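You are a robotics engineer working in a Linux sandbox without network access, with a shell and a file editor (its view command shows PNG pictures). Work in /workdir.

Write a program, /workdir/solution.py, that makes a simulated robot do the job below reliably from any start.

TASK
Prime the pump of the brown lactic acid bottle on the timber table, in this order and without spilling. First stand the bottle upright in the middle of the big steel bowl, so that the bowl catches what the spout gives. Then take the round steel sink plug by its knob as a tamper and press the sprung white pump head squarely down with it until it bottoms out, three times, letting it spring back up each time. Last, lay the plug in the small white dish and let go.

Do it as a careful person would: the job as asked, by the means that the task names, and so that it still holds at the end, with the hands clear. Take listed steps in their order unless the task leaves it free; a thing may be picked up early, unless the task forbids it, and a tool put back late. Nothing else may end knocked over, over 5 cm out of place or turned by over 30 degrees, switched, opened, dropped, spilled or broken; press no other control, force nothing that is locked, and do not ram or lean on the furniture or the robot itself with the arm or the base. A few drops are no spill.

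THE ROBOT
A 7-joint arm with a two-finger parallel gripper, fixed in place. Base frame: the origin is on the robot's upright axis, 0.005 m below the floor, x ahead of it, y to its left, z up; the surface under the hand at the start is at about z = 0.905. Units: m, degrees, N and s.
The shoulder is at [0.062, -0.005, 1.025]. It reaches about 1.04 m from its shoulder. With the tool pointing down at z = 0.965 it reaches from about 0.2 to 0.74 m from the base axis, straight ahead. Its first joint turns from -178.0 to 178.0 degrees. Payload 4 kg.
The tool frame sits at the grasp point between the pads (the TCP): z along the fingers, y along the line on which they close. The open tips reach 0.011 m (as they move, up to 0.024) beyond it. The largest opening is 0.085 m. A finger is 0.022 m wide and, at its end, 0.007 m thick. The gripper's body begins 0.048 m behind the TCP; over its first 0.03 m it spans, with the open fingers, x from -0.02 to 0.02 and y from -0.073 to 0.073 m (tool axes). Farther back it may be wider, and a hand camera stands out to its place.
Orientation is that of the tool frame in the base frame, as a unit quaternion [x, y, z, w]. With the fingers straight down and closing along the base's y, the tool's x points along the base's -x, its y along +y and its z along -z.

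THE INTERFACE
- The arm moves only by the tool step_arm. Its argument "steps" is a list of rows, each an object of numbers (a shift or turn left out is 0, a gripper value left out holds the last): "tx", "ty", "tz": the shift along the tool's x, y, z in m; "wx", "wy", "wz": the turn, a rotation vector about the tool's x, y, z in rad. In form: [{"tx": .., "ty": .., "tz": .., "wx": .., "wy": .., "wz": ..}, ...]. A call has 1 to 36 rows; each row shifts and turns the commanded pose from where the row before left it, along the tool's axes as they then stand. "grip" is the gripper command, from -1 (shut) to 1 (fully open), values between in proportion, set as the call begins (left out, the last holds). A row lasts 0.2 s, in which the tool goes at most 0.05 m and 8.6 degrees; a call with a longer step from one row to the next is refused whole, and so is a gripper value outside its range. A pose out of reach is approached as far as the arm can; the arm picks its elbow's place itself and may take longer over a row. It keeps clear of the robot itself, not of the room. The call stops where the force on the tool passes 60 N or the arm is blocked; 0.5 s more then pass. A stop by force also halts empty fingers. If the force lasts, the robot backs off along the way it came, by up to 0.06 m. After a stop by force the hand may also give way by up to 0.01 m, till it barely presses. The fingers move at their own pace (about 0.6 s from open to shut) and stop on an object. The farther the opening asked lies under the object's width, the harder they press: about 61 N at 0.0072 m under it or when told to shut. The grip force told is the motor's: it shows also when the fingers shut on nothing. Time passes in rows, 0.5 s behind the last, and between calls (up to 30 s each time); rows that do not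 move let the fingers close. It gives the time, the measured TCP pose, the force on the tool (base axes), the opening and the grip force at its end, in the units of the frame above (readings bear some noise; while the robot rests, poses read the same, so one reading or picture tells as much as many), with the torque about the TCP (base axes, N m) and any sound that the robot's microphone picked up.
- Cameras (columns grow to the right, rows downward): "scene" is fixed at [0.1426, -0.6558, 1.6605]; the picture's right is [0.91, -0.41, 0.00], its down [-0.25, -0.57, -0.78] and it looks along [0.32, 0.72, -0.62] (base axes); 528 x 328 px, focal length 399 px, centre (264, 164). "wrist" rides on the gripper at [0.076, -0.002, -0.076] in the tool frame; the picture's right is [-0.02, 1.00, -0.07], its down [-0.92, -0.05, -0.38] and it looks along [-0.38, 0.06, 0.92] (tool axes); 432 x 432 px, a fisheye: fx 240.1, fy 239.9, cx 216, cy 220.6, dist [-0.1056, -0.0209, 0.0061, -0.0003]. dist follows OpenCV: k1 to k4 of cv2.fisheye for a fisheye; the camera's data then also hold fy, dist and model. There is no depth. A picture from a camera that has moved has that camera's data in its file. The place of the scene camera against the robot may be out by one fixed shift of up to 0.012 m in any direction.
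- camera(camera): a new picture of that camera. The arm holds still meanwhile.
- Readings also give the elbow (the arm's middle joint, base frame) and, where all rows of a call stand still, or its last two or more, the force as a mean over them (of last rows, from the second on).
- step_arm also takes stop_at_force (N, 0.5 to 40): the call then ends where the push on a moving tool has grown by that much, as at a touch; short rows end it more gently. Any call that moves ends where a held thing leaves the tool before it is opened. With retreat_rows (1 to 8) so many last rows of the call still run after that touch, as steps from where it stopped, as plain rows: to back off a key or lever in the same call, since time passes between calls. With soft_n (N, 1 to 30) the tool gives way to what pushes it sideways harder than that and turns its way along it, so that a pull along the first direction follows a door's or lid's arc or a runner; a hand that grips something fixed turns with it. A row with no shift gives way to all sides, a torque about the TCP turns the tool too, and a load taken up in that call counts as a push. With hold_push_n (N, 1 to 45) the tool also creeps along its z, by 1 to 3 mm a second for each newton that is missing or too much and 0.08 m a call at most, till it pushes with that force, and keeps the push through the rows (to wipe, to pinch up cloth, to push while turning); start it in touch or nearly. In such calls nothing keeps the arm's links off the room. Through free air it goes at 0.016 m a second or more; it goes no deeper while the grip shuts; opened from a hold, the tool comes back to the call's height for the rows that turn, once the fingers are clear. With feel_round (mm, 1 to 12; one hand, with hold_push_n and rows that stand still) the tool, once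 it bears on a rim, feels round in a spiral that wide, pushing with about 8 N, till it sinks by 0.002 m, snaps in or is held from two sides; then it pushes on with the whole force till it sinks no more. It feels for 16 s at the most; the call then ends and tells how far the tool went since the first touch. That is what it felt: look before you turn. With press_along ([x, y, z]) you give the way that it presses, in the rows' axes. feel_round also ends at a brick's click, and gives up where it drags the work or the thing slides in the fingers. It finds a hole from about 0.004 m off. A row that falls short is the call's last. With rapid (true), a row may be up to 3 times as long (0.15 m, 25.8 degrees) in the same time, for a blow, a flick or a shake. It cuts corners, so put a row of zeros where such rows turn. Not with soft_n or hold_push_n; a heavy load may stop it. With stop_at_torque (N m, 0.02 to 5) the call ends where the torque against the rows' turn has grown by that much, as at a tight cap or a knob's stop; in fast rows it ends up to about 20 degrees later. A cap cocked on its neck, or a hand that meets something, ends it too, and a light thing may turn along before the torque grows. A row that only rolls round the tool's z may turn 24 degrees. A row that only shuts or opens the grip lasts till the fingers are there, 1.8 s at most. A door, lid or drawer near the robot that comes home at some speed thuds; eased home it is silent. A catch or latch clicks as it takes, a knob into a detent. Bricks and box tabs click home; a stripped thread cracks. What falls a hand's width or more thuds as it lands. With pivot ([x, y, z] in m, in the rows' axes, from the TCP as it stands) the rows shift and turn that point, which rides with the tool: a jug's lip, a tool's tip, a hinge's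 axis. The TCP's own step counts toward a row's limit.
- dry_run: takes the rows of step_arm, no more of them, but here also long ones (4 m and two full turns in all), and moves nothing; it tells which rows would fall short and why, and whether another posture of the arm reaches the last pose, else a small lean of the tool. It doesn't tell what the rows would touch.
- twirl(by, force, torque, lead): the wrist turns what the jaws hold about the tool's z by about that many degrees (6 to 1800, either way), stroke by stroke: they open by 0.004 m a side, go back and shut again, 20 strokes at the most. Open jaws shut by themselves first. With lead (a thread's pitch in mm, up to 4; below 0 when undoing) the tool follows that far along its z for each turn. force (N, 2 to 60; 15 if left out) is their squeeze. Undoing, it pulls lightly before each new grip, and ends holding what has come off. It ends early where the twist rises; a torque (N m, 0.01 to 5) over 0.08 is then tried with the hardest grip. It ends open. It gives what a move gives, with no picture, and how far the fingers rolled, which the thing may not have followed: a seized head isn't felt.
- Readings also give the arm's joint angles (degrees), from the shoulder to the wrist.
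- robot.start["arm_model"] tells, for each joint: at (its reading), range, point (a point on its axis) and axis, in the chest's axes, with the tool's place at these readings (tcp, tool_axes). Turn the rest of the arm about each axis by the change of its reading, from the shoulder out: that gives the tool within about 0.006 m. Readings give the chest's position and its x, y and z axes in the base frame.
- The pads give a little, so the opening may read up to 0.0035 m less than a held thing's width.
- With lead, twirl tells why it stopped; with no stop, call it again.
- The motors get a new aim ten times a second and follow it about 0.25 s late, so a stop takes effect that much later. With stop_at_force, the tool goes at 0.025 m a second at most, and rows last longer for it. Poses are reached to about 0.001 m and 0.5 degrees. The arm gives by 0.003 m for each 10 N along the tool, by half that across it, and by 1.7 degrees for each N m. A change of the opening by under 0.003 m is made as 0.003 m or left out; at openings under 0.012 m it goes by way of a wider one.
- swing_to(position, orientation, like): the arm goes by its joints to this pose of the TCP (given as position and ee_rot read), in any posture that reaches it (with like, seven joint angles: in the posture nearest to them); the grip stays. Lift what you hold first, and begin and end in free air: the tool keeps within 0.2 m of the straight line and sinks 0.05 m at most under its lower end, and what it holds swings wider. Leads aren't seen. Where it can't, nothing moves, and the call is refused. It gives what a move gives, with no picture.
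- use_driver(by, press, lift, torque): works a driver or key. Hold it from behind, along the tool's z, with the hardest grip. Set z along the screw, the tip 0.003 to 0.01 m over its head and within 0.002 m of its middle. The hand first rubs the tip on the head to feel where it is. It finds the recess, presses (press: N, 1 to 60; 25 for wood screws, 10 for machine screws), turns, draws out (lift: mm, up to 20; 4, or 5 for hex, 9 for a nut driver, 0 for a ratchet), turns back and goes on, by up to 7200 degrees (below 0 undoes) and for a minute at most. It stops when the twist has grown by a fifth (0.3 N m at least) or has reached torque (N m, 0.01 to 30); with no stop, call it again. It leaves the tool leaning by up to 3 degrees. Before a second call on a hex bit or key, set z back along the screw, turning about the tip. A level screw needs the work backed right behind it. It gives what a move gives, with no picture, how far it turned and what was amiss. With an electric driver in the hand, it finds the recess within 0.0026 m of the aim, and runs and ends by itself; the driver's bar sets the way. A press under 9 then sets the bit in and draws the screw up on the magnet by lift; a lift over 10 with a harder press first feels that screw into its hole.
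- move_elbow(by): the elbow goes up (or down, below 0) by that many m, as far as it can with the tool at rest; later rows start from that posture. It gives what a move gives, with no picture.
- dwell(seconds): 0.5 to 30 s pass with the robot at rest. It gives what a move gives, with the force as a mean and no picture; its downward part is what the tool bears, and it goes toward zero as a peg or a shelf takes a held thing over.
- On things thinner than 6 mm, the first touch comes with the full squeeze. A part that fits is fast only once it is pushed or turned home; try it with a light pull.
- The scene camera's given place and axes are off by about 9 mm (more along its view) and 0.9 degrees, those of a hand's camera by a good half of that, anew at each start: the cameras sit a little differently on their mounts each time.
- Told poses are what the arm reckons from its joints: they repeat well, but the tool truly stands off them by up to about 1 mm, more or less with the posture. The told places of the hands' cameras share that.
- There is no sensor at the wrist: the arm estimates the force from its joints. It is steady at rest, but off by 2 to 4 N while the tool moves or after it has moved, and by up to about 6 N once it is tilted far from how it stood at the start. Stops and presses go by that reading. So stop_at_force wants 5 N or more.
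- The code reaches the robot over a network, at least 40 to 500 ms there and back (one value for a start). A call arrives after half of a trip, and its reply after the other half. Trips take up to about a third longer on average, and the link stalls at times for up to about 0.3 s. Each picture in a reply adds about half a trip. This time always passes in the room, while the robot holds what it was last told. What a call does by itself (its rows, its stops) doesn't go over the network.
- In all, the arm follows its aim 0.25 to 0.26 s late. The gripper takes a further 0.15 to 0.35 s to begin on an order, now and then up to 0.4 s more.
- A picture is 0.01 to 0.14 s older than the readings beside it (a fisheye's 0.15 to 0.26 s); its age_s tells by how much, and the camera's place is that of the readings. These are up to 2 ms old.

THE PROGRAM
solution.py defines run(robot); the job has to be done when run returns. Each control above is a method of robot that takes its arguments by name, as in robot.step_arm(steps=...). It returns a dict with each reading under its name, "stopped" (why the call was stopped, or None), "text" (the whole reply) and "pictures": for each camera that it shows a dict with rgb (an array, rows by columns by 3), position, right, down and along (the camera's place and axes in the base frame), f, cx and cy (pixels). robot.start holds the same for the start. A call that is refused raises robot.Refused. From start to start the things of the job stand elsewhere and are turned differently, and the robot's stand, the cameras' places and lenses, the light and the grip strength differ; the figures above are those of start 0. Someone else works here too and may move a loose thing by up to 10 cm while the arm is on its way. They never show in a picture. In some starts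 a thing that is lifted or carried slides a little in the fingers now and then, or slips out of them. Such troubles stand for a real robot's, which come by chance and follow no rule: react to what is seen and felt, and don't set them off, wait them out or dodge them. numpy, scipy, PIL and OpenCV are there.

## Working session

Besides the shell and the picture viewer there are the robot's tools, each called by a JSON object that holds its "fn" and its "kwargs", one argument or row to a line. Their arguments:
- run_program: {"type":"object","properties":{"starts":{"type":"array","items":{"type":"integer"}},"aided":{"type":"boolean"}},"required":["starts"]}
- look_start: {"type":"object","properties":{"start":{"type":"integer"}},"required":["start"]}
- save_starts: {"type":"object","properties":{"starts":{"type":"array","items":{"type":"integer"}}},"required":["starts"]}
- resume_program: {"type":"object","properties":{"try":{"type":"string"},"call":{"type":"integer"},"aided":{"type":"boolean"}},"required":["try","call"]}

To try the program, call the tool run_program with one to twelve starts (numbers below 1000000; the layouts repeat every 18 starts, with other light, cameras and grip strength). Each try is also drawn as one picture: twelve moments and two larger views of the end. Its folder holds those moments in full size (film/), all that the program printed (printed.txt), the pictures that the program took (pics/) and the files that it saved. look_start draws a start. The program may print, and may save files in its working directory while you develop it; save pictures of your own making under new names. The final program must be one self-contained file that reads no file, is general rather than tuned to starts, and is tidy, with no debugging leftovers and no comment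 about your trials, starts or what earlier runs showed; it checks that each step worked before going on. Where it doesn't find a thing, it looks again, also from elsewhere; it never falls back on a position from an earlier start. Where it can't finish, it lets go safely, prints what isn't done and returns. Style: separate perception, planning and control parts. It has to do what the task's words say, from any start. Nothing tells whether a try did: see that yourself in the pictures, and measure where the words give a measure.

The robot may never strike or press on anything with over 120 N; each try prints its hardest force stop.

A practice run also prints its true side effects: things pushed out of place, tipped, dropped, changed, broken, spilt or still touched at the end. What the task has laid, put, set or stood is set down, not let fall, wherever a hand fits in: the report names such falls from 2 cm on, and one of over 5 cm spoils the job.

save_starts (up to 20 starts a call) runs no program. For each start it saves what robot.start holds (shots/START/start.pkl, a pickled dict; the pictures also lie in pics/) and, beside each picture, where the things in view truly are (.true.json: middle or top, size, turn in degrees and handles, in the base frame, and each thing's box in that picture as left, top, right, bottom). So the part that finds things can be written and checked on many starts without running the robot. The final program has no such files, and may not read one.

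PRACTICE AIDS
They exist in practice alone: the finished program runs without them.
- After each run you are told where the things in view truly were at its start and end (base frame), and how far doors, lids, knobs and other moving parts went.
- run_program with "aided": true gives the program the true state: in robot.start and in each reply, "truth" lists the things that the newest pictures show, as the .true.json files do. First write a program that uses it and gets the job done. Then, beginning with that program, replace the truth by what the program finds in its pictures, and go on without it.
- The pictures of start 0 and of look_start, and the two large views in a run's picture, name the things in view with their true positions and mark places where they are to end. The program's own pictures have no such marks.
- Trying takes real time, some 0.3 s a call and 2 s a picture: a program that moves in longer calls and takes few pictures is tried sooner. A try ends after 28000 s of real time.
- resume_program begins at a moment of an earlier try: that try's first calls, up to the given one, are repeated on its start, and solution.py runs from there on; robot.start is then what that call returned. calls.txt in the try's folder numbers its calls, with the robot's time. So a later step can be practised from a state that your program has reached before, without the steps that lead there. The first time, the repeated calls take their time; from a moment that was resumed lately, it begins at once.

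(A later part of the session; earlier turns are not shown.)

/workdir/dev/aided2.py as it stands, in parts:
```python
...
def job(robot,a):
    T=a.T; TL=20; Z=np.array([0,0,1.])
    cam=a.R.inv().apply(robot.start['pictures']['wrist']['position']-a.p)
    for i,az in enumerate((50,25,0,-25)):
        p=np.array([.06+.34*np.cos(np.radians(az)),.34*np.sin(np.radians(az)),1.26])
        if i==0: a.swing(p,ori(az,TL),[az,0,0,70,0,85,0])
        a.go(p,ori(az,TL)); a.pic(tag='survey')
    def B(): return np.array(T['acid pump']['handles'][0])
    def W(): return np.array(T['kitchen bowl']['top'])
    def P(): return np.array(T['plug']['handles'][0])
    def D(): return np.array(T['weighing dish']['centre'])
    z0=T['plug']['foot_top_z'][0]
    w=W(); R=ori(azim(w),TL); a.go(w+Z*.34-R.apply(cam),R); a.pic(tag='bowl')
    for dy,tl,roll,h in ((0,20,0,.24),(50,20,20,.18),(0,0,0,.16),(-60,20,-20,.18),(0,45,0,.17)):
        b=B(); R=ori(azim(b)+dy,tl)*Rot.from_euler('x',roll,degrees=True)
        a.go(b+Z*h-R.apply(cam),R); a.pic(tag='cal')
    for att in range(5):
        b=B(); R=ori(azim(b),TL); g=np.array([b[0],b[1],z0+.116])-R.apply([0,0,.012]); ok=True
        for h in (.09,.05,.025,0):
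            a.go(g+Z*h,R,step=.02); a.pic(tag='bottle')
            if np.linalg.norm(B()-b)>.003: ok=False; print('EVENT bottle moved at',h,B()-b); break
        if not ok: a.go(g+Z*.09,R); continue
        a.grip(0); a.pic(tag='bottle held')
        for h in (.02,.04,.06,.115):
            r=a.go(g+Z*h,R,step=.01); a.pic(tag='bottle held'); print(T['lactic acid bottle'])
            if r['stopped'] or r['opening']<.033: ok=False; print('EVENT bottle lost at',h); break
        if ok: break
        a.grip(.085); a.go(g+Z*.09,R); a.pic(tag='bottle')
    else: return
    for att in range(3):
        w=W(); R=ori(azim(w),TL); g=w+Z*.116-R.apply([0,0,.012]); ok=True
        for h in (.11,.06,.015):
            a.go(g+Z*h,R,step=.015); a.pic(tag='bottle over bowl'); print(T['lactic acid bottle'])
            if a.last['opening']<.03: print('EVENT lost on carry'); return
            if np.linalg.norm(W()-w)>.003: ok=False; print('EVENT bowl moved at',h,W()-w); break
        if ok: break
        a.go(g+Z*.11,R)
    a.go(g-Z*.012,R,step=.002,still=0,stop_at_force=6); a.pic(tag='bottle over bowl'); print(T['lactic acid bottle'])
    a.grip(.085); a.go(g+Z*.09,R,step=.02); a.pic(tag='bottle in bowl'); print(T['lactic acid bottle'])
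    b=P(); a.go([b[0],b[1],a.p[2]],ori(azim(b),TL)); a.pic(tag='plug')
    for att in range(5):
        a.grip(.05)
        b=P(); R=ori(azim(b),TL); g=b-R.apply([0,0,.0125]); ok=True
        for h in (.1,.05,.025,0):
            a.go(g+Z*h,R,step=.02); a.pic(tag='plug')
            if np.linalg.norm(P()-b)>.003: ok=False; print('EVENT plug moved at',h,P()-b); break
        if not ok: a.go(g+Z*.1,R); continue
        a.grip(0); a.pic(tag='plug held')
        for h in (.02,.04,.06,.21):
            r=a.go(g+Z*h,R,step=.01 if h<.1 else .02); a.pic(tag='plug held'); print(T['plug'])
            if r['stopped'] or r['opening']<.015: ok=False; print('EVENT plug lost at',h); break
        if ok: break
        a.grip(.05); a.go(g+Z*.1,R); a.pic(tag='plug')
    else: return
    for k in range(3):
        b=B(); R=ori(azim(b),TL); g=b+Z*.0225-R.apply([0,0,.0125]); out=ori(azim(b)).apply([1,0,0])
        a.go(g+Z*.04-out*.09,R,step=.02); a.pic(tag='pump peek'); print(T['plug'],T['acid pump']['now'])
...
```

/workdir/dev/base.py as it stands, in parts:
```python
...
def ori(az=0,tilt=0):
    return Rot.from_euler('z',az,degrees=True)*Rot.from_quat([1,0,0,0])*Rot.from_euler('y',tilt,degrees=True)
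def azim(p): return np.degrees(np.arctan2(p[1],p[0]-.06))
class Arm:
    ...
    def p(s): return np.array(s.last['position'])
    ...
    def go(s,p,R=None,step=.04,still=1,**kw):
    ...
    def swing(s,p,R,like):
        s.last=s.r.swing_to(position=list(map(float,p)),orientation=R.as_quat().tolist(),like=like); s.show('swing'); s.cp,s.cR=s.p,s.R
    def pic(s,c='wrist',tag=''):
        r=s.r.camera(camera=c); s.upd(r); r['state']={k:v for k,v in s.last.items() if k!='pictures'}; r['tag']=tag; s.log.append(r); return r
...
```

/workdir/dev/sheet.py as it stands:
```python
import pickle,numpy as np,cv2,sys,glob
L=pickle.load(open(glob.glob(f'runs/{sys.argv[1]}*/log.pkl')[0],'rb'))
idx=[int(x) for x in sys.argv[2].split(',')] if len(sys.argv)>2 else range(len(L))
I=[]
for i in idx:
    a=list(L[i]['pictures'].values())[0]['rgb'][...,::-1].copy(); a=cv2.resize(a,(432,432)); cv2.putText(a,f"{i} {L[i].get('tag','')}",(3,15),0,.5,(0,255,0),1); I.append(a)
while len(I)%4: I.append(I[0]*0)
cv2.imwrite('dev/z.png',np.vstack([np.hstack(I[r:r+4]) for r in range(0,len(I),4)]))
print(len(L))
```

{"fn": "run_program", "kwargs": {
  "starts": [0,1,2,3,4,5],
  "aided": true
}}

```text
start 0: the program crashed; ended at 175 s after 132 calls; force stops 0; side effects: wash sink drain1 plug is still touched; picture: runs/005_start0/film.png
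truly, at the start (base frame, m): lactic acid bottle middle [0.442, -0.272, 0.964], turned -95.0 degrees; kitchen bowl top [0.613, -0.048, 0.909], turned -148.0 degrees; plug middle [0.323, 0.153, 0.918], turned 89.0 degrees; acid pump middle [0.427, -0.271, 1.05], slid to -0.0 (shut 0.0, open 0.013); weighing dish middle [0.61, 0.467, 0.917], turned -13.0 degrees; rinse beaker middle [0.649, 0.302, 0.953], turned -119.0 degrees; pH meter middle [0.688, 0.198, 0.917], turned -180.0 degrees; mixing bowl middle [0.613, -0.048, 0.95], turned -148.0 degrees
truly, at the end (base frame, m): lactic acid bottle middle [0.613, -0.05, 0.968], turned -67.0 degrees; plug middle [0.529, 0.344, 1.109], turned 105.0 degrees; acid pump middle [0.599, -0.055, 1.054], slid to -0.0 (shut 0.0, open 0.013); weighing dish middle [0.61, 0.467, 0.917], turned -13.0 degrees; rinse beaker middle [0.649, 0.302, 0.953], turned -119.0 degrees; water beaker middle [0.746, 0.366, 0.953], turned -77.0 degrees; calibration key middle [0.706, 0.198, 0.93], slid to -0.0 (shut 0.0, open 0.002); pH meter middle [0.688, 0.198, 0.917], turned -180.0 degrees; pH meter switch middle [0.734, 0.202, 0.931], slid to 0.0 (shut 0.0, open 0.008); wort beaker middle [0.862, 0.349, 0.953], turned -117.0 degrees; teaspoon middle [0.814, 0.516, 0.912], turned 179.0 degrees; acid pump collar middle [0.613, -0.05, 0.975], turned -67.0 degrees; mixing bowl middle [0.613, -0.048, 0.95], turned -148.0 degrees
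truly, parts that move: acid pump slides from 0 (shut) to 13 (open) mm: -0 at the start, -0 to 13 on the way, -0 at the end; calibration key slides from 0 (shut) to 2 (open) mm: -0 at the start, -0 to -0 on the way, -0 at the end; pH meter switch slides from 0 (shut) to 8 (open) mm: 0 at the start, 0 to 0 on the way, 0 at the end
Traceback (most recent call last):
  File "solution.py", line 40, in run
    try: job(robot,a)
         ~~~^^^^^^^^^
  File "solution.py", line 115, in job
    a.go(g-Z*.02,R,step=.002,still=0,stop_at_force=5)
    ~~~~^^^^^^^^^^^^^^^^^^^^^^^^^^^^^^^^^^^^^^^^^^^^^
  File "solution.py", line 25, in go
    s.last=s.r.step_arm(steps=rows+[{'tx':0.}]*still,**kw)
           ~~~~~~~~~~~~^^^^^^^^^^^^^^^^^^^^^^^^^^^^^^^^^^^
Refused: the rows must be a list of 1 to 36 entries

start 1: the program ran to its end; ended at 189 s after 149 calls; force stops 0; side effects: none; picture: runs/005_start1/film.png
truly, at the start (base frame, m): lactic acid bottle middle [0.543, -0.171, 0.955], turned -89.0 degrees; kitchen bowl top [0.734, 0.012, 0.9], turned -180.0 degrees; plug middle [0.401, 0.202, 0.909], turned -66.0 degrees; acid pump middle [0.528, -0.172, 1.041], slid to -0.0 (shut 0.0, open 0.013); weighing dish middle [0.434, 0.481, 0.908], turned 71.0 degrees; acid pump collar middle [0.543, -0.171, 0.962], turned -89.0 degrees
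truly, at the end (base frame, m): lactic acid bottle middle [0.735, 0.012, 0.959], turned -68.0 degrees; kitchen bowl top [0.735, 0.012, 0.9], turned -180.0 degrees; plug middle [0.431, 0.481, 0.927], turned -19.0 degrees; acid pump middle [0.722, 0.006, 1.045], slid to -0.0 (shut 0.0, open 0.013); weighing dish middle [0.431, 0.481, 0.908], turned 71.0 degrees; rinse beaker middle [0.611, 0.443, 0.944], turned -146.0 degrees; calibration key middle [0.686, 0.335, 0.921], slid to -0.0 (shut 0.0, open 0.002); pH meter middle [0.671, 0.326, 0.908], turned -148.0 degrees; pH meter switch middle [0.707, 0.354, 0.922], slid to 0.0 (shut 0.0, open 0.008); water beaker middle [0.761, 0.512, 0.944], turned -111.0 degrees; kitchen scale tare button middle [0.7, 0.739, 0.915], slid to -0.0 (shut 0.0, open 0.002); teaspoon middle [0.796, 0.631, 0.903], turned 129.0 degrees
truly, parts that move: acid pump slides from 0 (shut) to 13 (open) mm: -0 at the start, -0 to 13 on the way, -0 at the end; calibration key slides from 0 (shut) to 2 (open) mm: -0 at the start, -0 to -0 on the way, -0 at the end; pH meter switch slides from 0 (shut) to 8 (open) mm: 0 at the start, 0 to 0 on the way, 0 at the end; kitchen scale tare button slides from 0 (shut) to 2 (open) mm: -0 at the start, -0 to -0 on the way, -0 at the end

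start 2: the program ran to its end; ended at 177 s after 144 calls; force stops 0; side effects: none; picture: runs/005_start2/film.png
truly, at the start (base frame, m): lactic acid bottle middle [0.542, -0.161, 0.965], turned -83.0 degrees; kitchen bowl top [0.676, 0.044, 0.909], turned 106.0 degrees; plug middle [0.359, 0.185, 0.919], turned 118.0 degrees; acid pump middle [0.527, -0.163, 1.05], slid to -0.0 (shut 0.0, open 0.013); weighing dish middle [0.404, 0.31, 0.917], turned 145.0 degrees; acid pump collar middle [0.542, -0.161, 0.971], turned -83.0 degrees; mixing bowl middle [0.676, 0.044, 0.951], turned 106.0 degrees
truly, at the end (base frame, m): lactic acid bottle middle [0.677, 0.043, 0.969], turned -60.0 degrees; plug middle [0.406, 0.311, 0.939], turned 127.0 degrees; acid pump middle [0.664, 0.036, 1.054], slid to -0.0 (shut 0.0, open 0.013); weighing dish middle [0.406, 0.311, 0.917], turned 146.0 degrees; rinse beaker middle [0.557, 0.427, 0.953], turned -159.0 degrees; water beaker middle [0.693, 0.469, 0.953], turned -107.0 degrees; calibration key middle [0.732, 0.357, 0.931], slid to -0.0 (shut 0.0, open 0.002); pH meter middle [0.721, 0.342, 0.917], turned -128.0 degrees; pH meter switch middle [0.746, 0.381, 0.932], slid to 0.0 (shut 0.0, open 0.008); acid pump collar middle [0.677, 0.043, 0.975], turned -60.0 degrees; mixing bowl middle [0.677, 0.044, 0.951], turned 106.0 degrees
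truly, parts that move: acid pump slides from 0 (shut) to 13 (open) mm: -0 at the start, -0 to 13 on the way, -0 at the end; calibration key slides from 0 (shut) to 2 (open) mm: -0 at the start, -0 to -0 on the way, -0 at the end; pH meter switch slides from 0 (shut) to 8 (open) mm: 0 at the start, 0 to 0 on the way, 0 at the end

start 3: the program ran to its end; ended at 146 s after 124 calls; force stops 0; side effects: none; picture: runs/005_start3/film.png
truly, at the start (base frame, m): lactic acid bottle middle [0.521, -0.202, 0.95], turned -91.0 degrees; kitchen bowl top [0.398, 0.098, 0.894], turned -93.0 degrees; plug middle [0.437, 0.277, 0.904], turned 16.0 degrees; acid pump middle [0.506, -0.202, 1.035], slid to -0.0 (shut 0.0, open 0.013); weighing dish middle [0.428, 0.382, 0.902], turned 14.0 degrees; mixing bowl middle [0.398, 0.098, 0.936], turned -93.0 degrees; acid pump collar middle [0.521, -0.202, 0.956], turned -91.0 degrees
truly, at the end (base frame, m): lactic acid bottle middle [0.399, 0.099, 0.954], turned -51.0 degrees; plug middle [0.427, 0.382, 0.922], turned 13.0 degrees; acid pump middle [0.387, 0.09, 1.039], slid to -0.0 (shut 0.0, open 0.013); weighing dish middle [0.427, 0.382, 0.902], turned 13.0 degrees; rinse beaker middle [0.613, 0.408, 0.938], turned -162.0 degrees; calibration key middle [0.663, 0.318, 0.916], slid to -0.0 (shut 0.0, open 0.002); pH meter middle [0.645, 0.318, 0.902], turned 180.0 degrees; acid pump collar middle [0.399, 0.099, 0.96], turned -51.0 degrees; pH meter switch middle [0.691, 0.322, 0.917], slid to 0.0 (shut 0.0, open 0.008); mixing bowl middle [0.398, 0.098, 0.936], turned -93.0 degrees; water beaker middle [0.792, 0.42, 0.938], turned -82.0 degrees; teaspoon middle [0.808, 0.582, 0.897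], turned -132.0 degrees
truly, parts that move: acid pump slides from 0 (shut) to 13 (open) mm: -0 at the start, -0 to 13 on the way, -0 at the end; calibration key slides from 0 (shut) to 2 (open) mm: -0 at the start, -0 to -0 on the way, -0 at the end; pH meter switch slides from 0 (shut) to 8 (open) mm: 0 at the start, 0 to 0 on the way, 0 at the end

start 4: the program ran to its end; ended at 187 s after 142 calls; force stops 0; side effects: none; picture: runs/005_start4/film.png
truly, at the start (base frame, m): lactic acid bottle middle [0.494, -0.192, 0.959], turned -86.0 degrees; kitchen bowl top [0.679, -0.058, 0.903], turned -102.0 degrees; plug middle [0.542, 0.206, 0.913], turned 154.0 degrees; acid pump middle [0.479, -0.193, 1.045], slid to -0.0 (shut 0.0, open 0.013); weighing dish middle [0.41, 0.409, 0.911], turned 93.0 degrees; rinse beaker middle [0.611, 0.398, 0.947], turned -154.0 degrees; calibration key middle [0.656, 0.289, 0.925], slid to -0.0 (shut 0.0, open 0.002); pH meter middle [0.638, 0.294, 0.911], turned 164.0 degrees
truly, at the end (base frame, m): lactic acid bottle middle [0.68, -0.058, 0.963], turned -67.0 degrees; kitchen bowl top [0.68, -0.058, 0.903], turned -102.0 degrees; plug middle [0.411, 0.409, 0.931], turned -178.0 degrees; acid pump middle [0.667, -0.063, 1.049], slid to -0.0 (shut 0.0, open 0.013); weighing dish middle [0.411, 0.409, 0.911], turned 92.0 degrees; rinse beaker middle [0.611, 0.398, 0.947], turned -154.0 degrees; calibration key middle [0.656, 0.289, 0.925], slid to -0.0 (shut 0.0, open 0.002); pH meter middle [0.638, 0.294, 0.911], turned 164.0 degrees; pH meter switch middle [0.684, 0.286, 0.926], slid to 0.0 (shut 0.0, open 0.008); water beaker middle [0.726, 0.391, 0.947], turned -76.0 degrees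; teaspoon middle [0.726, 0.606, 0.907], turned 170.0 degrees; kitchen scale tare button middle [0.706, 0.692, 0.919], slid to -0.0 (shut 0.0, open 0.002)
truly, parts that move: acid pump slides from 0 (shut) to 13 (open) mm: -0 at the start, -0 to 13 on the way, -0 at the end; calibration key slides from 0 (shut) to 2 (open) mm: -0 at the start, -0 to -0 on the way, -0 at the end; pH meter switch slides from 0 (shut) to 8 (open) mm: 0 at the start, 0 to 0 on the way, 0 at the end; kitchen scale tare button slides from 0 (shut) to 2 (open) mm: -0 at the start, -0 to -0 on the way, -0 at the end

start 5: the program ran to its end; ended at 213 s after 131 calls; force stops 0; side effects: none; picture: runs/005_start5/film.png
truly, at the start (base frame, m): lactic acid bottle middle [0.472, -0.096, 0.966], turned -87.0 degrees; kitchen bowl top [0.437, 0.062, 0.911], turned -73.0 degrees; plug middle [0.5, 0.283, 0.92], turned -65.0 degrees; acid pump middle [0.457, -0.096, 1.052], slid to -0.0 (shut 0.0, open 0.013); weighing dish middle [0.406, 0.602, 0.919], turned -176.0 degrees; acid pump collar middle [0.472, -0.096, 0.973], turned -87.0 degrees; mixing bowl middle [0.437, 0.062, 0.952], turned -73.0 degrees
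truly, at the end (base frame, m): lactic acid bottle middle [0.439, 0.065, 0.97], turned -65.0 degrees; plug middle [0.406, 0.603, 0.941], turned -39.0 degrees; acid pump middle [0.425, 0.058, 1.056], slid to -0.0 (shut 0.0, open 0.013); weighing dish middle [0.406, 0.603, 0.919], turned -176.0 degrees; rinse beaker middle [0.553, 0.493, 0.955], turned -86.0 degrees; teaspoon middle [0.61, 0.728, 0.914], turned -169.0 degrees; water beaker middle [0.67, 0.554, 0.955], turned -90.0 degrees; kitchen scale tare button middle [0.595, 0.804, 0.926], slid to -0.0 (shut 0.0, open 0.002); pH meter switch middle [0.661, 0.407, 0.933], slid to 0.0 (shut 0.0, open 0.008); calibration key middle [0.65, 0.381, 0.932], slid to -0.0 (shut 0.0, open 0.002); pH meter middle [0.641, 0.365, 0.919], turned -120.0 degrees; kitchen scale middle [0.675, 0.866, 0.916], turned -85.0 degrees; wort beaker middle [0.811, 0.472, 0.955], turned -161.0 degrees
truly, parts that move: acid pump slides from 0 (shut) to 13 (open) mm: -0 at the start, -0 to 13 on the way, -0 at the end; calibration key slides from 0 (shut) to 2 (open) mm: -0 at the start, -0 to -0 on the way, -0 at the end; pH meter switch slides from 0 (shut) to 8 (open) mm: 0 at the start, 0 to 0 on the way, 0 at the end; kitchen scale tare button slides from 0 (shut) to 2 (open) mm: -0 at the start, -0 to -0 on the way, -0 at the end
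```

```bash
cd /workdir; grep -H 'EVENT\|PRESS\|short' runs/*/out.txt | cut -c6-220
```

```text
005_start0/out.txt:PRESS (np.float64(1.0856), 42.8) 0.0126 0.013 [0.615, -0.049, 1.065] 0 0 60.2
005_start0/out.txt:PRESS (np.float64(1.0856), 43.1) 0.0126 0.013 [0.616, -0.049, 1.065] 0 0 61.1
005_start0/out.txt:PRESS (np.float64(1.0859), 36.2) 0.0123 0.013 [0.616, -0.048, 1.065] 0 0 60.6
005_start0/out.txt:[0.5229 0.393  1.1382] [0.5221, 0.3359, 1.1389] F [0.7, 1.1, -2.2] 0.0201 60.8 None 170.5 [175, -41, 93, 68, 53, 88, -33] {'out of reach, approached as far as the arm can': 'row 20 (row 20: joint 
005_start0/out.txt:[0.5305 0.3995 1.0582] [0.5224, 0.34, 1.1325] F [1.2, 2.8, -0.2] 0.0201 60.1 None 171.7 [176, -41, 93, 69, 54, 87, -33] {'out of reach, approached as far as the arm can': 'row 1 (row 1: joint 1 at
005_start0/out.txt:[0.5762 0.4383 0.9982] [0.5237, 0.3403, 1.1316] F [-0.9, 2.1, -1.8] 0.0201 60.7 None 173.1 [175, -41, 94, 69, 52, 85, -33] {'out of reach, approached as far as the arm can': 'row 1 (row 1: joint 1
005_start0/out.txt:[0.6067 0.4642 0.9732] [0.5252, 0.3411, 1.1295] F [0.3, 2.4, -1.1] 0.0201 60.9 None 174.4 [175, -41, 94, 70, 53, 85, -33] {'out of reach, approached as far as the arm can': 'row 1 (row 1: joint 1 
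005_start1/out.txt:EVENT plug moved at 0.05 [ 0.016 -0.065  0.   ]
005_start1/out.txt:PRESS (np.float64(1.0754), 37.0) 0.0138 0.013 [0.736, 0.012, 1.055] 0 0 27.2
005_start1/out.txt:PRESS (np.float64(1.0756), 36.9) 0.0136 0.013 [0.736, 0.012, 1.055] 0 0 27.0
005_start1/out.txt:PRESS (np.float64(1.0759), 37.7) 0.0133 0.013 [0.737, 0.012, 1.055] 0 0 26.1
005_start2/out.txt:PRESS (np.float64(1.0846), 41.5) 0.0146 0.013 [0.678, 0.042, 1.065] 0 0 62.9
005_start2/out.txt:PRESS (np.float64(1.0848), 37.9) 0.0144 0.013 [0.677, 0.043, 1.065] 0 0 62.1
005_start2/out.txt:PRESS (np.float64(1.0846), 39.4) 0.0146 0.013 [0.677, 0.042, 1.065] 0 0 62.5
005_start3/out.txt:PRESS (np.float64(1.0709), 23.9) 0.0133 0.013 [0.4, 0.1, 1.05] 0 0 54.8
005_start3/out.txt:PRESS (np.float64(1.0708), 29.1) 0.0134 0.013 [0.4, 0.1, 1.05] 0 0 54.4
005_start3/out.txt:PRESS (np.float64(1.0708), 30.8) 0.0134 0.013 [0.4, 0.1, 1.05] 0 0 54.7
005_start4/out.txt:PRESS (np.float64(1.0794), 43.8) 0.0138 0.013 [0.682, -0.058, 1.059] 0 0 45.8
005_start4/out.txt:PRESS (np.float64(1.0793), 40.7) 0.0139 0.013 [0.681, -0.058, 1.059] 0 0 46.0
005_start4/out.txt:PRESS (np.float64(1.0793), 44.8) 0.0139 0.013 [0.682, -0.058, 1.059] 0 0 45.8
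005_start5/out.txt:PRESS (np.float64(1.0862), 41.1) 0.014 0.013 [0.441, 0.065, 1.067] 0 0 34.9
005_start5/out.txt:PRESS (np.float64(1.086), 42.6) 0.0142 0.013 [0.44, 0.064, 1.067] 0 0 34.7
005_start5/out.txt:PRESS (np.float64(1.086), 41.0) 0.0142 0.013 [0.44, 0.065, 1.067] 0 0 34.7
```

```bash
cd /workdir; for s in 0 2 5; do echo == $s; grep -o '\] \[[0-9., -]*\] F.*' runs/005_start$s/out.txt | sed -E 's/^\] (\[[^]]*\]).* (\[[-0-9, ]*\]) \{.*/\1 \2/' | awk 'NR<12||NR%4==0' | head -26 | paste - - ; done; grep -h 'out of reach' runs/005*/out.txt | head -2; grep -h "stopped in" runs/005*/out.txt | cut -c1-110;  python3 dev/sheet.py 005_start5 0,1,2,3,4,5,6,7,8,9,19,20,21,23,24,25
```

```text
== 0
[0.2781, 0.2597, 1.2608] [46, -8, -2, 78, -1, 90, 1]	[0.3677, 0.1428, 1.2601] [36, -9, 8, 78, 2, 90, -2]
[0.3994, -0.0008, 1.26] [28, -10, 21, 79, 6, 91, -6]	[0.3667, -0.1447, 1.2599] [17, -11, 31, 79, 10, 91, -10]
[0.5669, -0.0463, 1.1508] [19, 13, 33, 78, -10, 72, 8]	[0.4024, -0.2482, 1.2014] [7, 0, 44, 82, 0, 79, 1]
[0.3893, -0.2607, 1.1452] [-34, 23, 37, 70, -36, 109, 82]	[0.378, -0.2304, 1.1431] [-2, 12, 45, 78, -9, 93, 10]
[0.4175, -0.2233, 1.147] [14, 31, 59, 64, 1, 104, -57]	[0.4398, -0.2748, 1.1221] [39, -19, 58, 117, 46, 35, -42]
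[0.4378, -0.2705, 1.1214] [78, -20, 93, 91, 28, 69, -24]	[0.4376, -0.2706, 1.0824] [80, -22, 95, 98, 31, 63, -26]
[0.4375, -0.2706, 1.0719] [80, -22, 96, 99, 31, 61, -27]	[0.6079, -0.0486, 1.0968] [130, -33, 105, 80, 41, 72, -29]
[0.3215, 0.1519, 1.1264] [95, -26, 37, 109, 25, 75, -31]	[0.3181, 0.1501, 0.9385] [99, -14, 59, 139, 29, 31, -31]
[0.3185, 0.1497, 1.149] [95, -26, 35, 105, 25, 79, -31]	[0.6088, -0.0491, 1.0969] [130, -33, 104, 80, 42, 73, -29]
[0.6092, -0.0491, 1.0901] [129, -34, 104, 82, 42, 71, -30]	[0.6092, -0.049, 1.0856] [129, -34, 104, 82, 43, 70, -30]
[0.5192, -0.0418, 1.138] [109, -23, 88, 88, 32, 74, -26]	[0.6091, -0.0493, 1.0936] [130, -34, 104, 81, 42, 72, -30]
[0.6099, -0.0485, 1.089] [129, -33, 105, 82, 42, 70, -30]	[0.6105, -0.0484, 1.0857] [129, -33, 105, 83, 42, 70, -30]
[0.6096, -0.0493, 1.1235] [131, -33, 104, 75, 41, 77, -27]	[0.6101, -0.0489, 1.0928] [130, -34, 104, 81, 42, 72, -29]
== 2
[0.2791, 0.26, 1.26] [48, -8, -1, 78, 0, 90, 1]	[0.3687, 0.1431, 1.2595] [37, -9, 10, 78, 2, 90, -2]
[0.4, -0.0004, 1.2596] [26, -10, 20, 78, 5, 91, -5]	[0.3681, -0.1437, 1.2592] [19, -12, 32, 79, 10, 91, -10]
[0.6302, 0.0372, 1.1446] [20, 22, 28, 67, -13, 74, 9]	[0.4968, -0.1492, 1.1972] [11, 6, 36, 77, -6, 78, 6]
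[0.4887, -0.1654, 1.14] [-22, 28, 29, 61, -37, 109, 78]	[0.4659, -0.1393, 1.1391] [8, 17, 40, 72, -11, 94, 11]
[0.5024, -0.1186, 1.1421] [24, 36, 55, 56, -1, 107, -56]	[0.5427, -0.1651, 1.1165] [48, -5, 65, 112, 11, 25, -9]
[0.5388, -0.1595, 1.1216] [28, 17, 64, 84, -22, 69, 18]	[0.5384, -0.1595, 1.0814] [27, 18, 62, 91, -23, 62, 20]
[0.5387, -0.1599, 1.0721] [27, 18, 62, 92, -24, 60, 21]	[0.6719, 0.0439, 1.0956] [31, 32, 52, 66, -32, 73, 20]
[0.3586, 0.1858, 1.1263] [72, -12, 32, 104, 10, 67, -11]	[0.3548, 0.1827, 0.9401] [68, 1, 38, 132, -2, 27, 3]
[0.3553, 0.1837, 1.1496] [73, -13, 31, 100, 11, 72, -12]	[0.6712, 0.0431, 1.0979] [31, 32, 52, 66, -32, 74, 20]
[0.6715, 0.0426, 1.092] [32, 32, 52, 68, -32, 71, 21]	[0.6727, 0.0421, 1.0873] [32, 32, 52, 70, -32, 69, 21]
[0.6731, 0.0424, 1.0847] [32, 31, 52, 71, -32, 68, 22]	[0.672, 0.0434, 1.1248] [30, 33, 53, 61, -32, 79, 19]
[0.6718, 0.043, 1.0929] [32, 32, 52, 68, -32, 72, 21]	[0.6716, 0.0428, 1.0887] [32, 32, 52, 69, -32, 70, 21]
[0.6716, 0.043, 1.085] [32, 32, 52, 70, -32, 69, 21]	[0.582, 0.0366, 1.1397] [44, 19, 58, 78, -22, 73, 17]
== 5
[0.2779, 0.2602, 1.2599] [50, -8, 0, 78, 0, 90, 0]	[0.367, 0.1426, 1.2599] [39, -9, 11, 78, 3, 91, -3]
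[0.3979, -0.0014, 1.2596] [28, -10, 21, 79, 6, 91, -6]	[0.3655, -0.145, 1.2602] [18, -12, 31, 79, 10, 91, -10]
[0.384, 0.0484, 1.1473] [30, -14, 16, 102, 6, 71, -6]	[0.4178, -0.0901, 1.199] [20, -9, 28, 89, 6, 79, -5]
[0.413, -0.1114, 1.1413] [-2, 18, 51, 79, -35, 109, 89]	[0.3865, -0.0824, 1.1431] [37, 3, 55, 87, -2, 91, 4]
[0.424, -0.0537, 1.1442] [46, 23, 58, 75, 7, 101, -64]	[0.4646, -0.1009, 1.116] [66, -31, 47, 123, 60, 49, -58]
[0.4658, -0.0956, 1.124] [90, -27, 71, 97, 36, 75, -34]	[0.4656, -0.0965, 1.0842] [91, -28, 74, 104, 39, 68, -37]
[0.4656, -0.0962, 1.0741] [91, -28, 75, 105, 39, 67, -37]	[0.4305, 0.0605, 1.0982] [97, -24, 61, 107, 32, 68, -34]
[0.5001, 0.2833, 1.1292] [164, -27, 104, 80, 35, 75, -25]	[0.496, 0.2812, 0.941] [169, -35, 117, 105, 50, 47, -41]
[0.4959, 0.2805, 1.1513] [164, -26, 103, 76, 34, 78, -24]	[0.4348, 0.0621, 1.0986] [101, -25, 62, 106, 34, 69, -35]
[0.4361, 0.0635, 1.0903] [101, -26, 63, 108, 35, 67, -36]	[0.4369, 0.0641, 1.0862] [101, -25, 63, 109, 35, 66, -36]
[0.4337, 0.0612, 1.1038] [100, -25, 62, 106, 33, 70, -34]	[0.4348, 0.0621, 1.0918] [100, -25, 62, 108, 34, 68, -36]
[0.4357, 0.0627, 1.086] [100, -25, 63, 109, 34, 66, -36]	[0.4345, 0.0634, 1.1261] [100, -24, 60, 102, 32, 74, -33]
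[0.4346, 0.063, 1.0927] [100, -25, 62, 108, 34, 67, -35]	[0.4357, 0.0637, 1.0871] [100, -25, 63, 109, 34, 66, -35]
[0.5229 0.393  1.1382] [0.5221, 0.3359, 1.1389] F [0.7, 1.1, -2.2] 0.0201 60.8 None 170.5 [175, -41, 93, 68, 53, 88, -33] {'out of reach, approached as far as the arm can': 'row 20 (row 20: joint 1 at its end (1 is at the shoulder); short by 0.018 m and 2.0 degrees)'}
[0.5305 0.3995 1.0582] [0.5224, 0.34, 1.1325] F [1.2, 2.8, -0.2] 0.0201 60.1 None 171.7 [176, -41, 93, 69, 54, 87, -33] {'out of reach, approached as far as the arm can': 'row 1 (row 1: joint 1 at its end (1 is at the shoulder); short by 0.009 m and 1.0 degrees)'}
[ 0.6089 -0.0476  1.0243] [0.6081, -0.049, 1.0364] F [-0.2, 0.5, -5.8] 0.0357 60.1 stopped in row 12: the forc
[0.7299 0.0119 1.0153] [0.7282, 0.0109, 1.0258] F [0.4, 0.0, -1.5] 0.0353 26.5 stopped in row 12: the force on
[0.4314 0.4776 0.9292] [0.4297, 0.4762, 0.9515] F [0.3, -0.2, 1.7] 0.0202 26.7 stopped in row 9: the force on 
[0.6719 0.0437 1.0243] [0.6721, 0.0438, 1.0365] F [-1.3, 0.6, -1.7] 0.0356 62.6 stopped in row 11: the force o
[0.4008 0.3071 0.9382] [0.402, 0.3078, 0.9584] F [-1.0, 0.9, -0.2] 0.0208 62.1 stopped in row 11: the force on
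[0.3941 0.0969 1.0093] [0.3932, 0.0966, 1.021] F [0.2, 1.6, -0.7] 0.0355 54.7 stopped in row 10: the force on 
[0.425  0.3789 0.9232] [0.4242, 0.3796, 0.9428] F [0.3, -2.0, 3.8] 0.0201 54.6 stopped in row 10: the force on
[ 0.6749 -0.0576  1.0183] [0.6748, -0.0569, 1.0312] F [-0.8, 0.2, -1.3] 0.0357 45.2 stopped in row 11: the for
[0.4072 0.4058 0.9322] [0.407, 0.4051, 0.9517] F [0.3, -1.5, 1.5] 0.0209 46.3 stopped in row 11: the force on 
[0.433  0.0613 1.0263] [0.4308, 0.0604, 1.0382] F [-0.6, 0.2, -2.5] 0.0351 35.2 stopped in row 10: the force o
[0.4039 0.5983 0.9402] [0.4048, 0.599, 0.9602] F [1.5, -2.1, -0.4] 0.0205 34.9 stopped in row 11: the force on
46
```

View /workdir/dev/z.png

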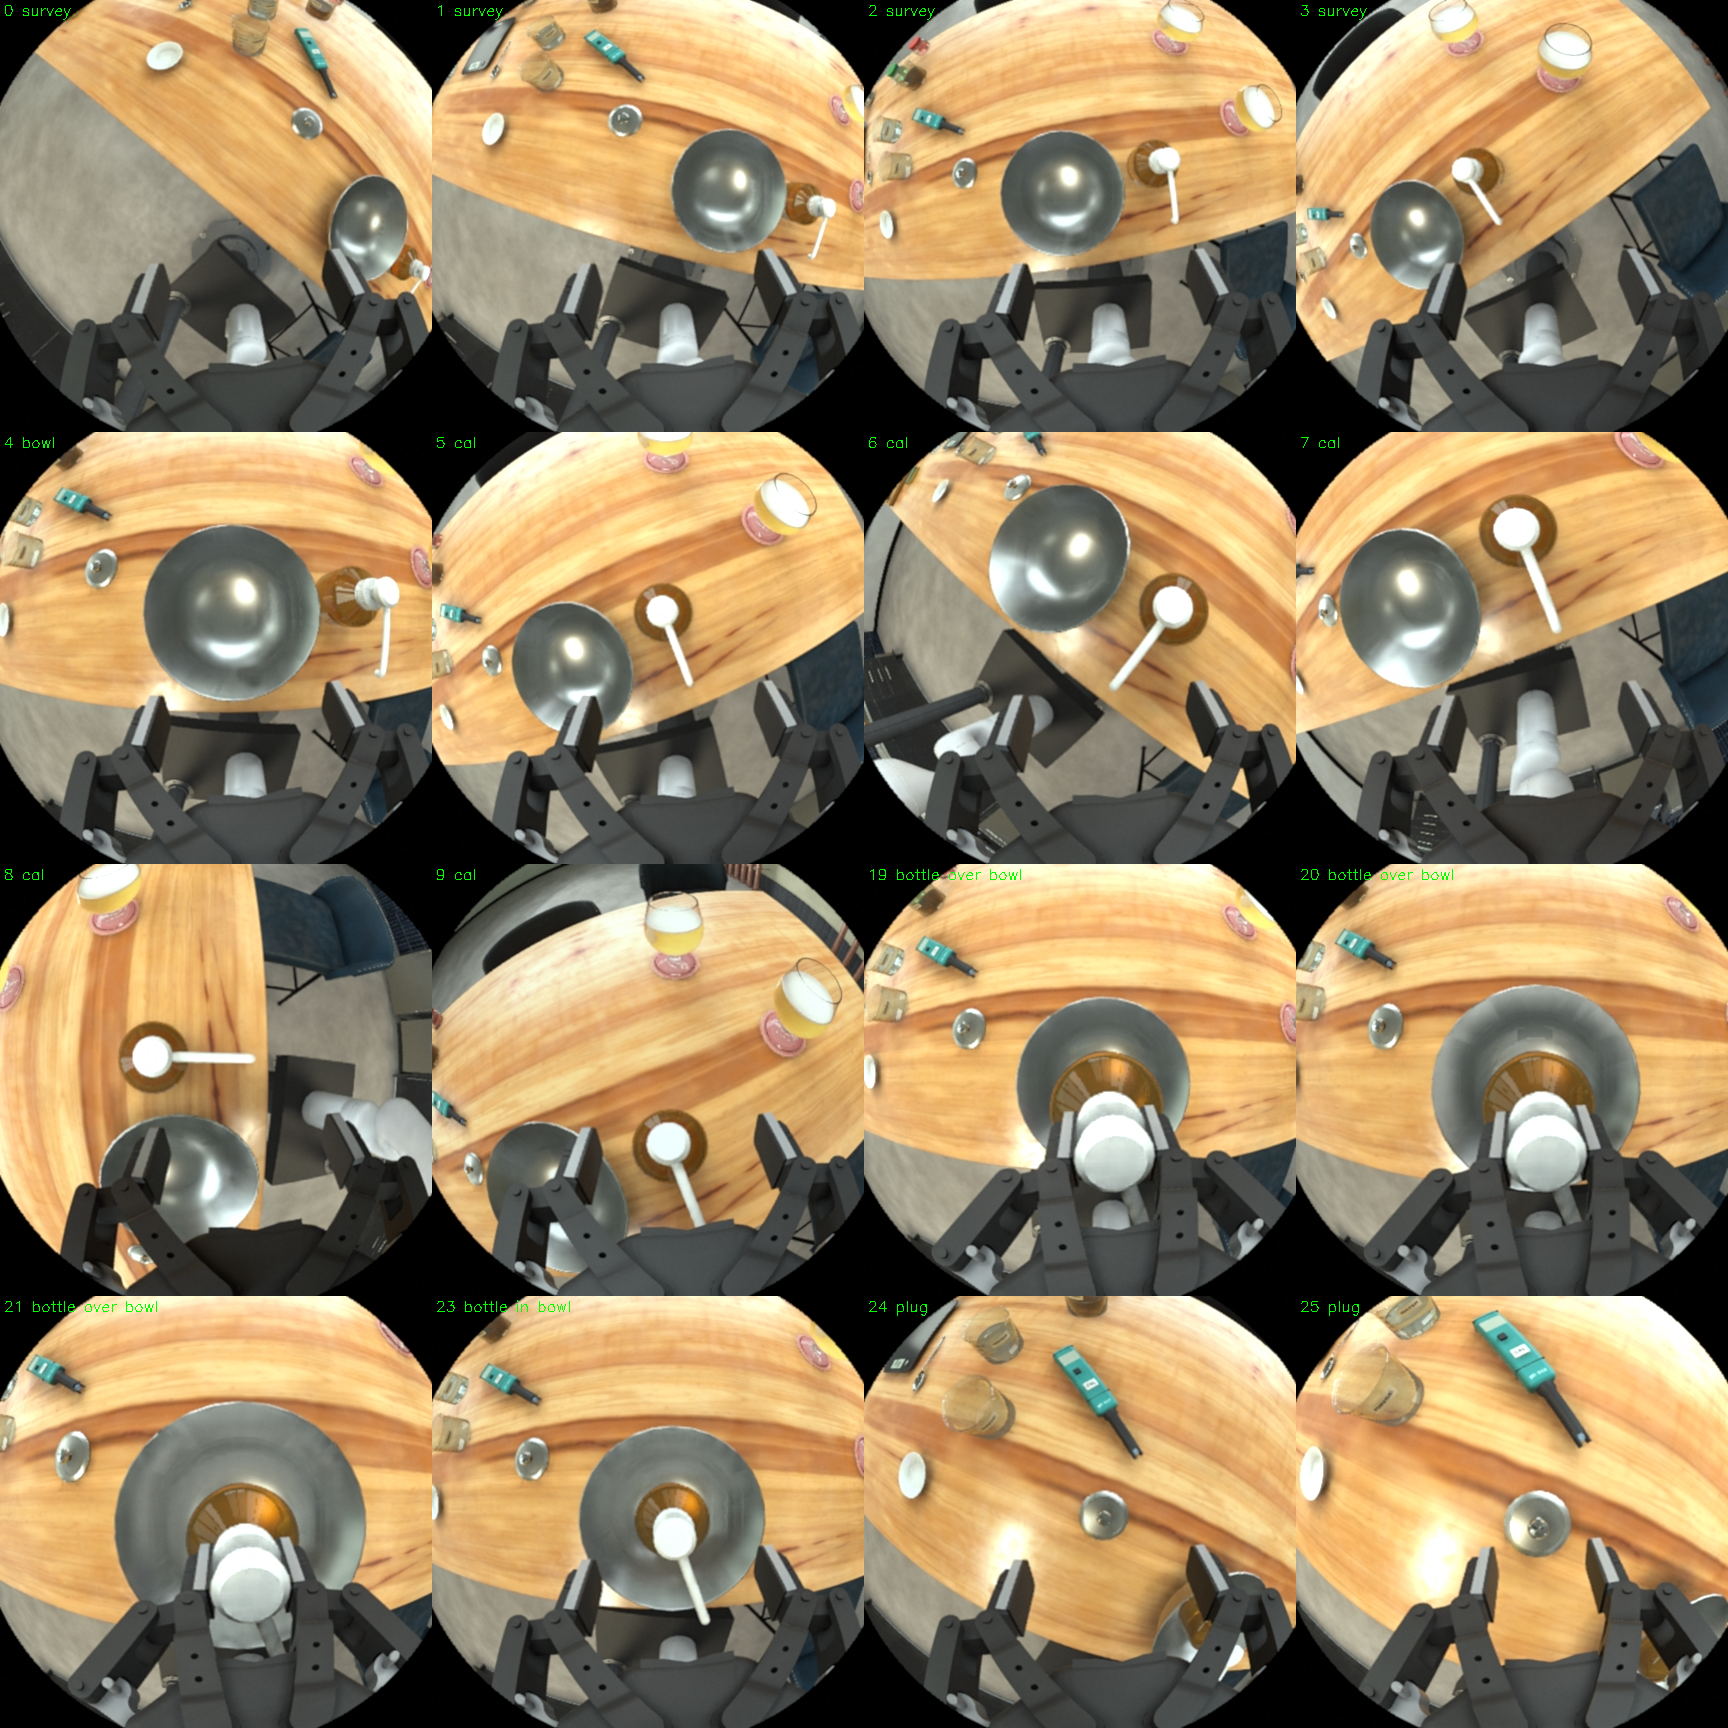

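```bash
cd /workdir; python3 - <<'EOF'
s=open('dev/aided2.py').read()
s=s.replace("(50,25,0,-25)","(45,22,0,-22)").replace(".34*np.cos",".44*np.cos").replace(".34*np.sin",".44*np.sin")
s=s.replace("""    for att in range(5):
        b=B(); R""","""    b=B(); a.swing(b+Z*.14,ori(azim(b),TL),[azim(b),10,0,80,0,70,0])
    for att in range(5):
        b=B(); R""")
s=s.replace("""b=P(); a.go([b[0],b[1],a.p[2]],ori(azim(b),TL)); a.pic(tag='plug')""","""b=P(); a.go([b[0],b[1],a.p[2]+.04],ori(azim(b),TL)); a.swing(a.p,ori(azim(b),TL),[azim(b),10,0,80,0,70,0]); a.pic(tag='plug')""")
s=s.replace("for h in (.02,.04,.06,.115):\n            r=a.go(g+Z*h,R,step=.01)","for h in (.115,):\n            r=a.go(g+Z*h,R,step=.008)")
s=s.replace("for h in (.02,.04,.06,.21):","for h in (.08,.21):")
open('dev/aided2.py','w').write(s)
EOF
cat dev/base.py dev/aided2.py > solution.py
```

```text
(no output)
```

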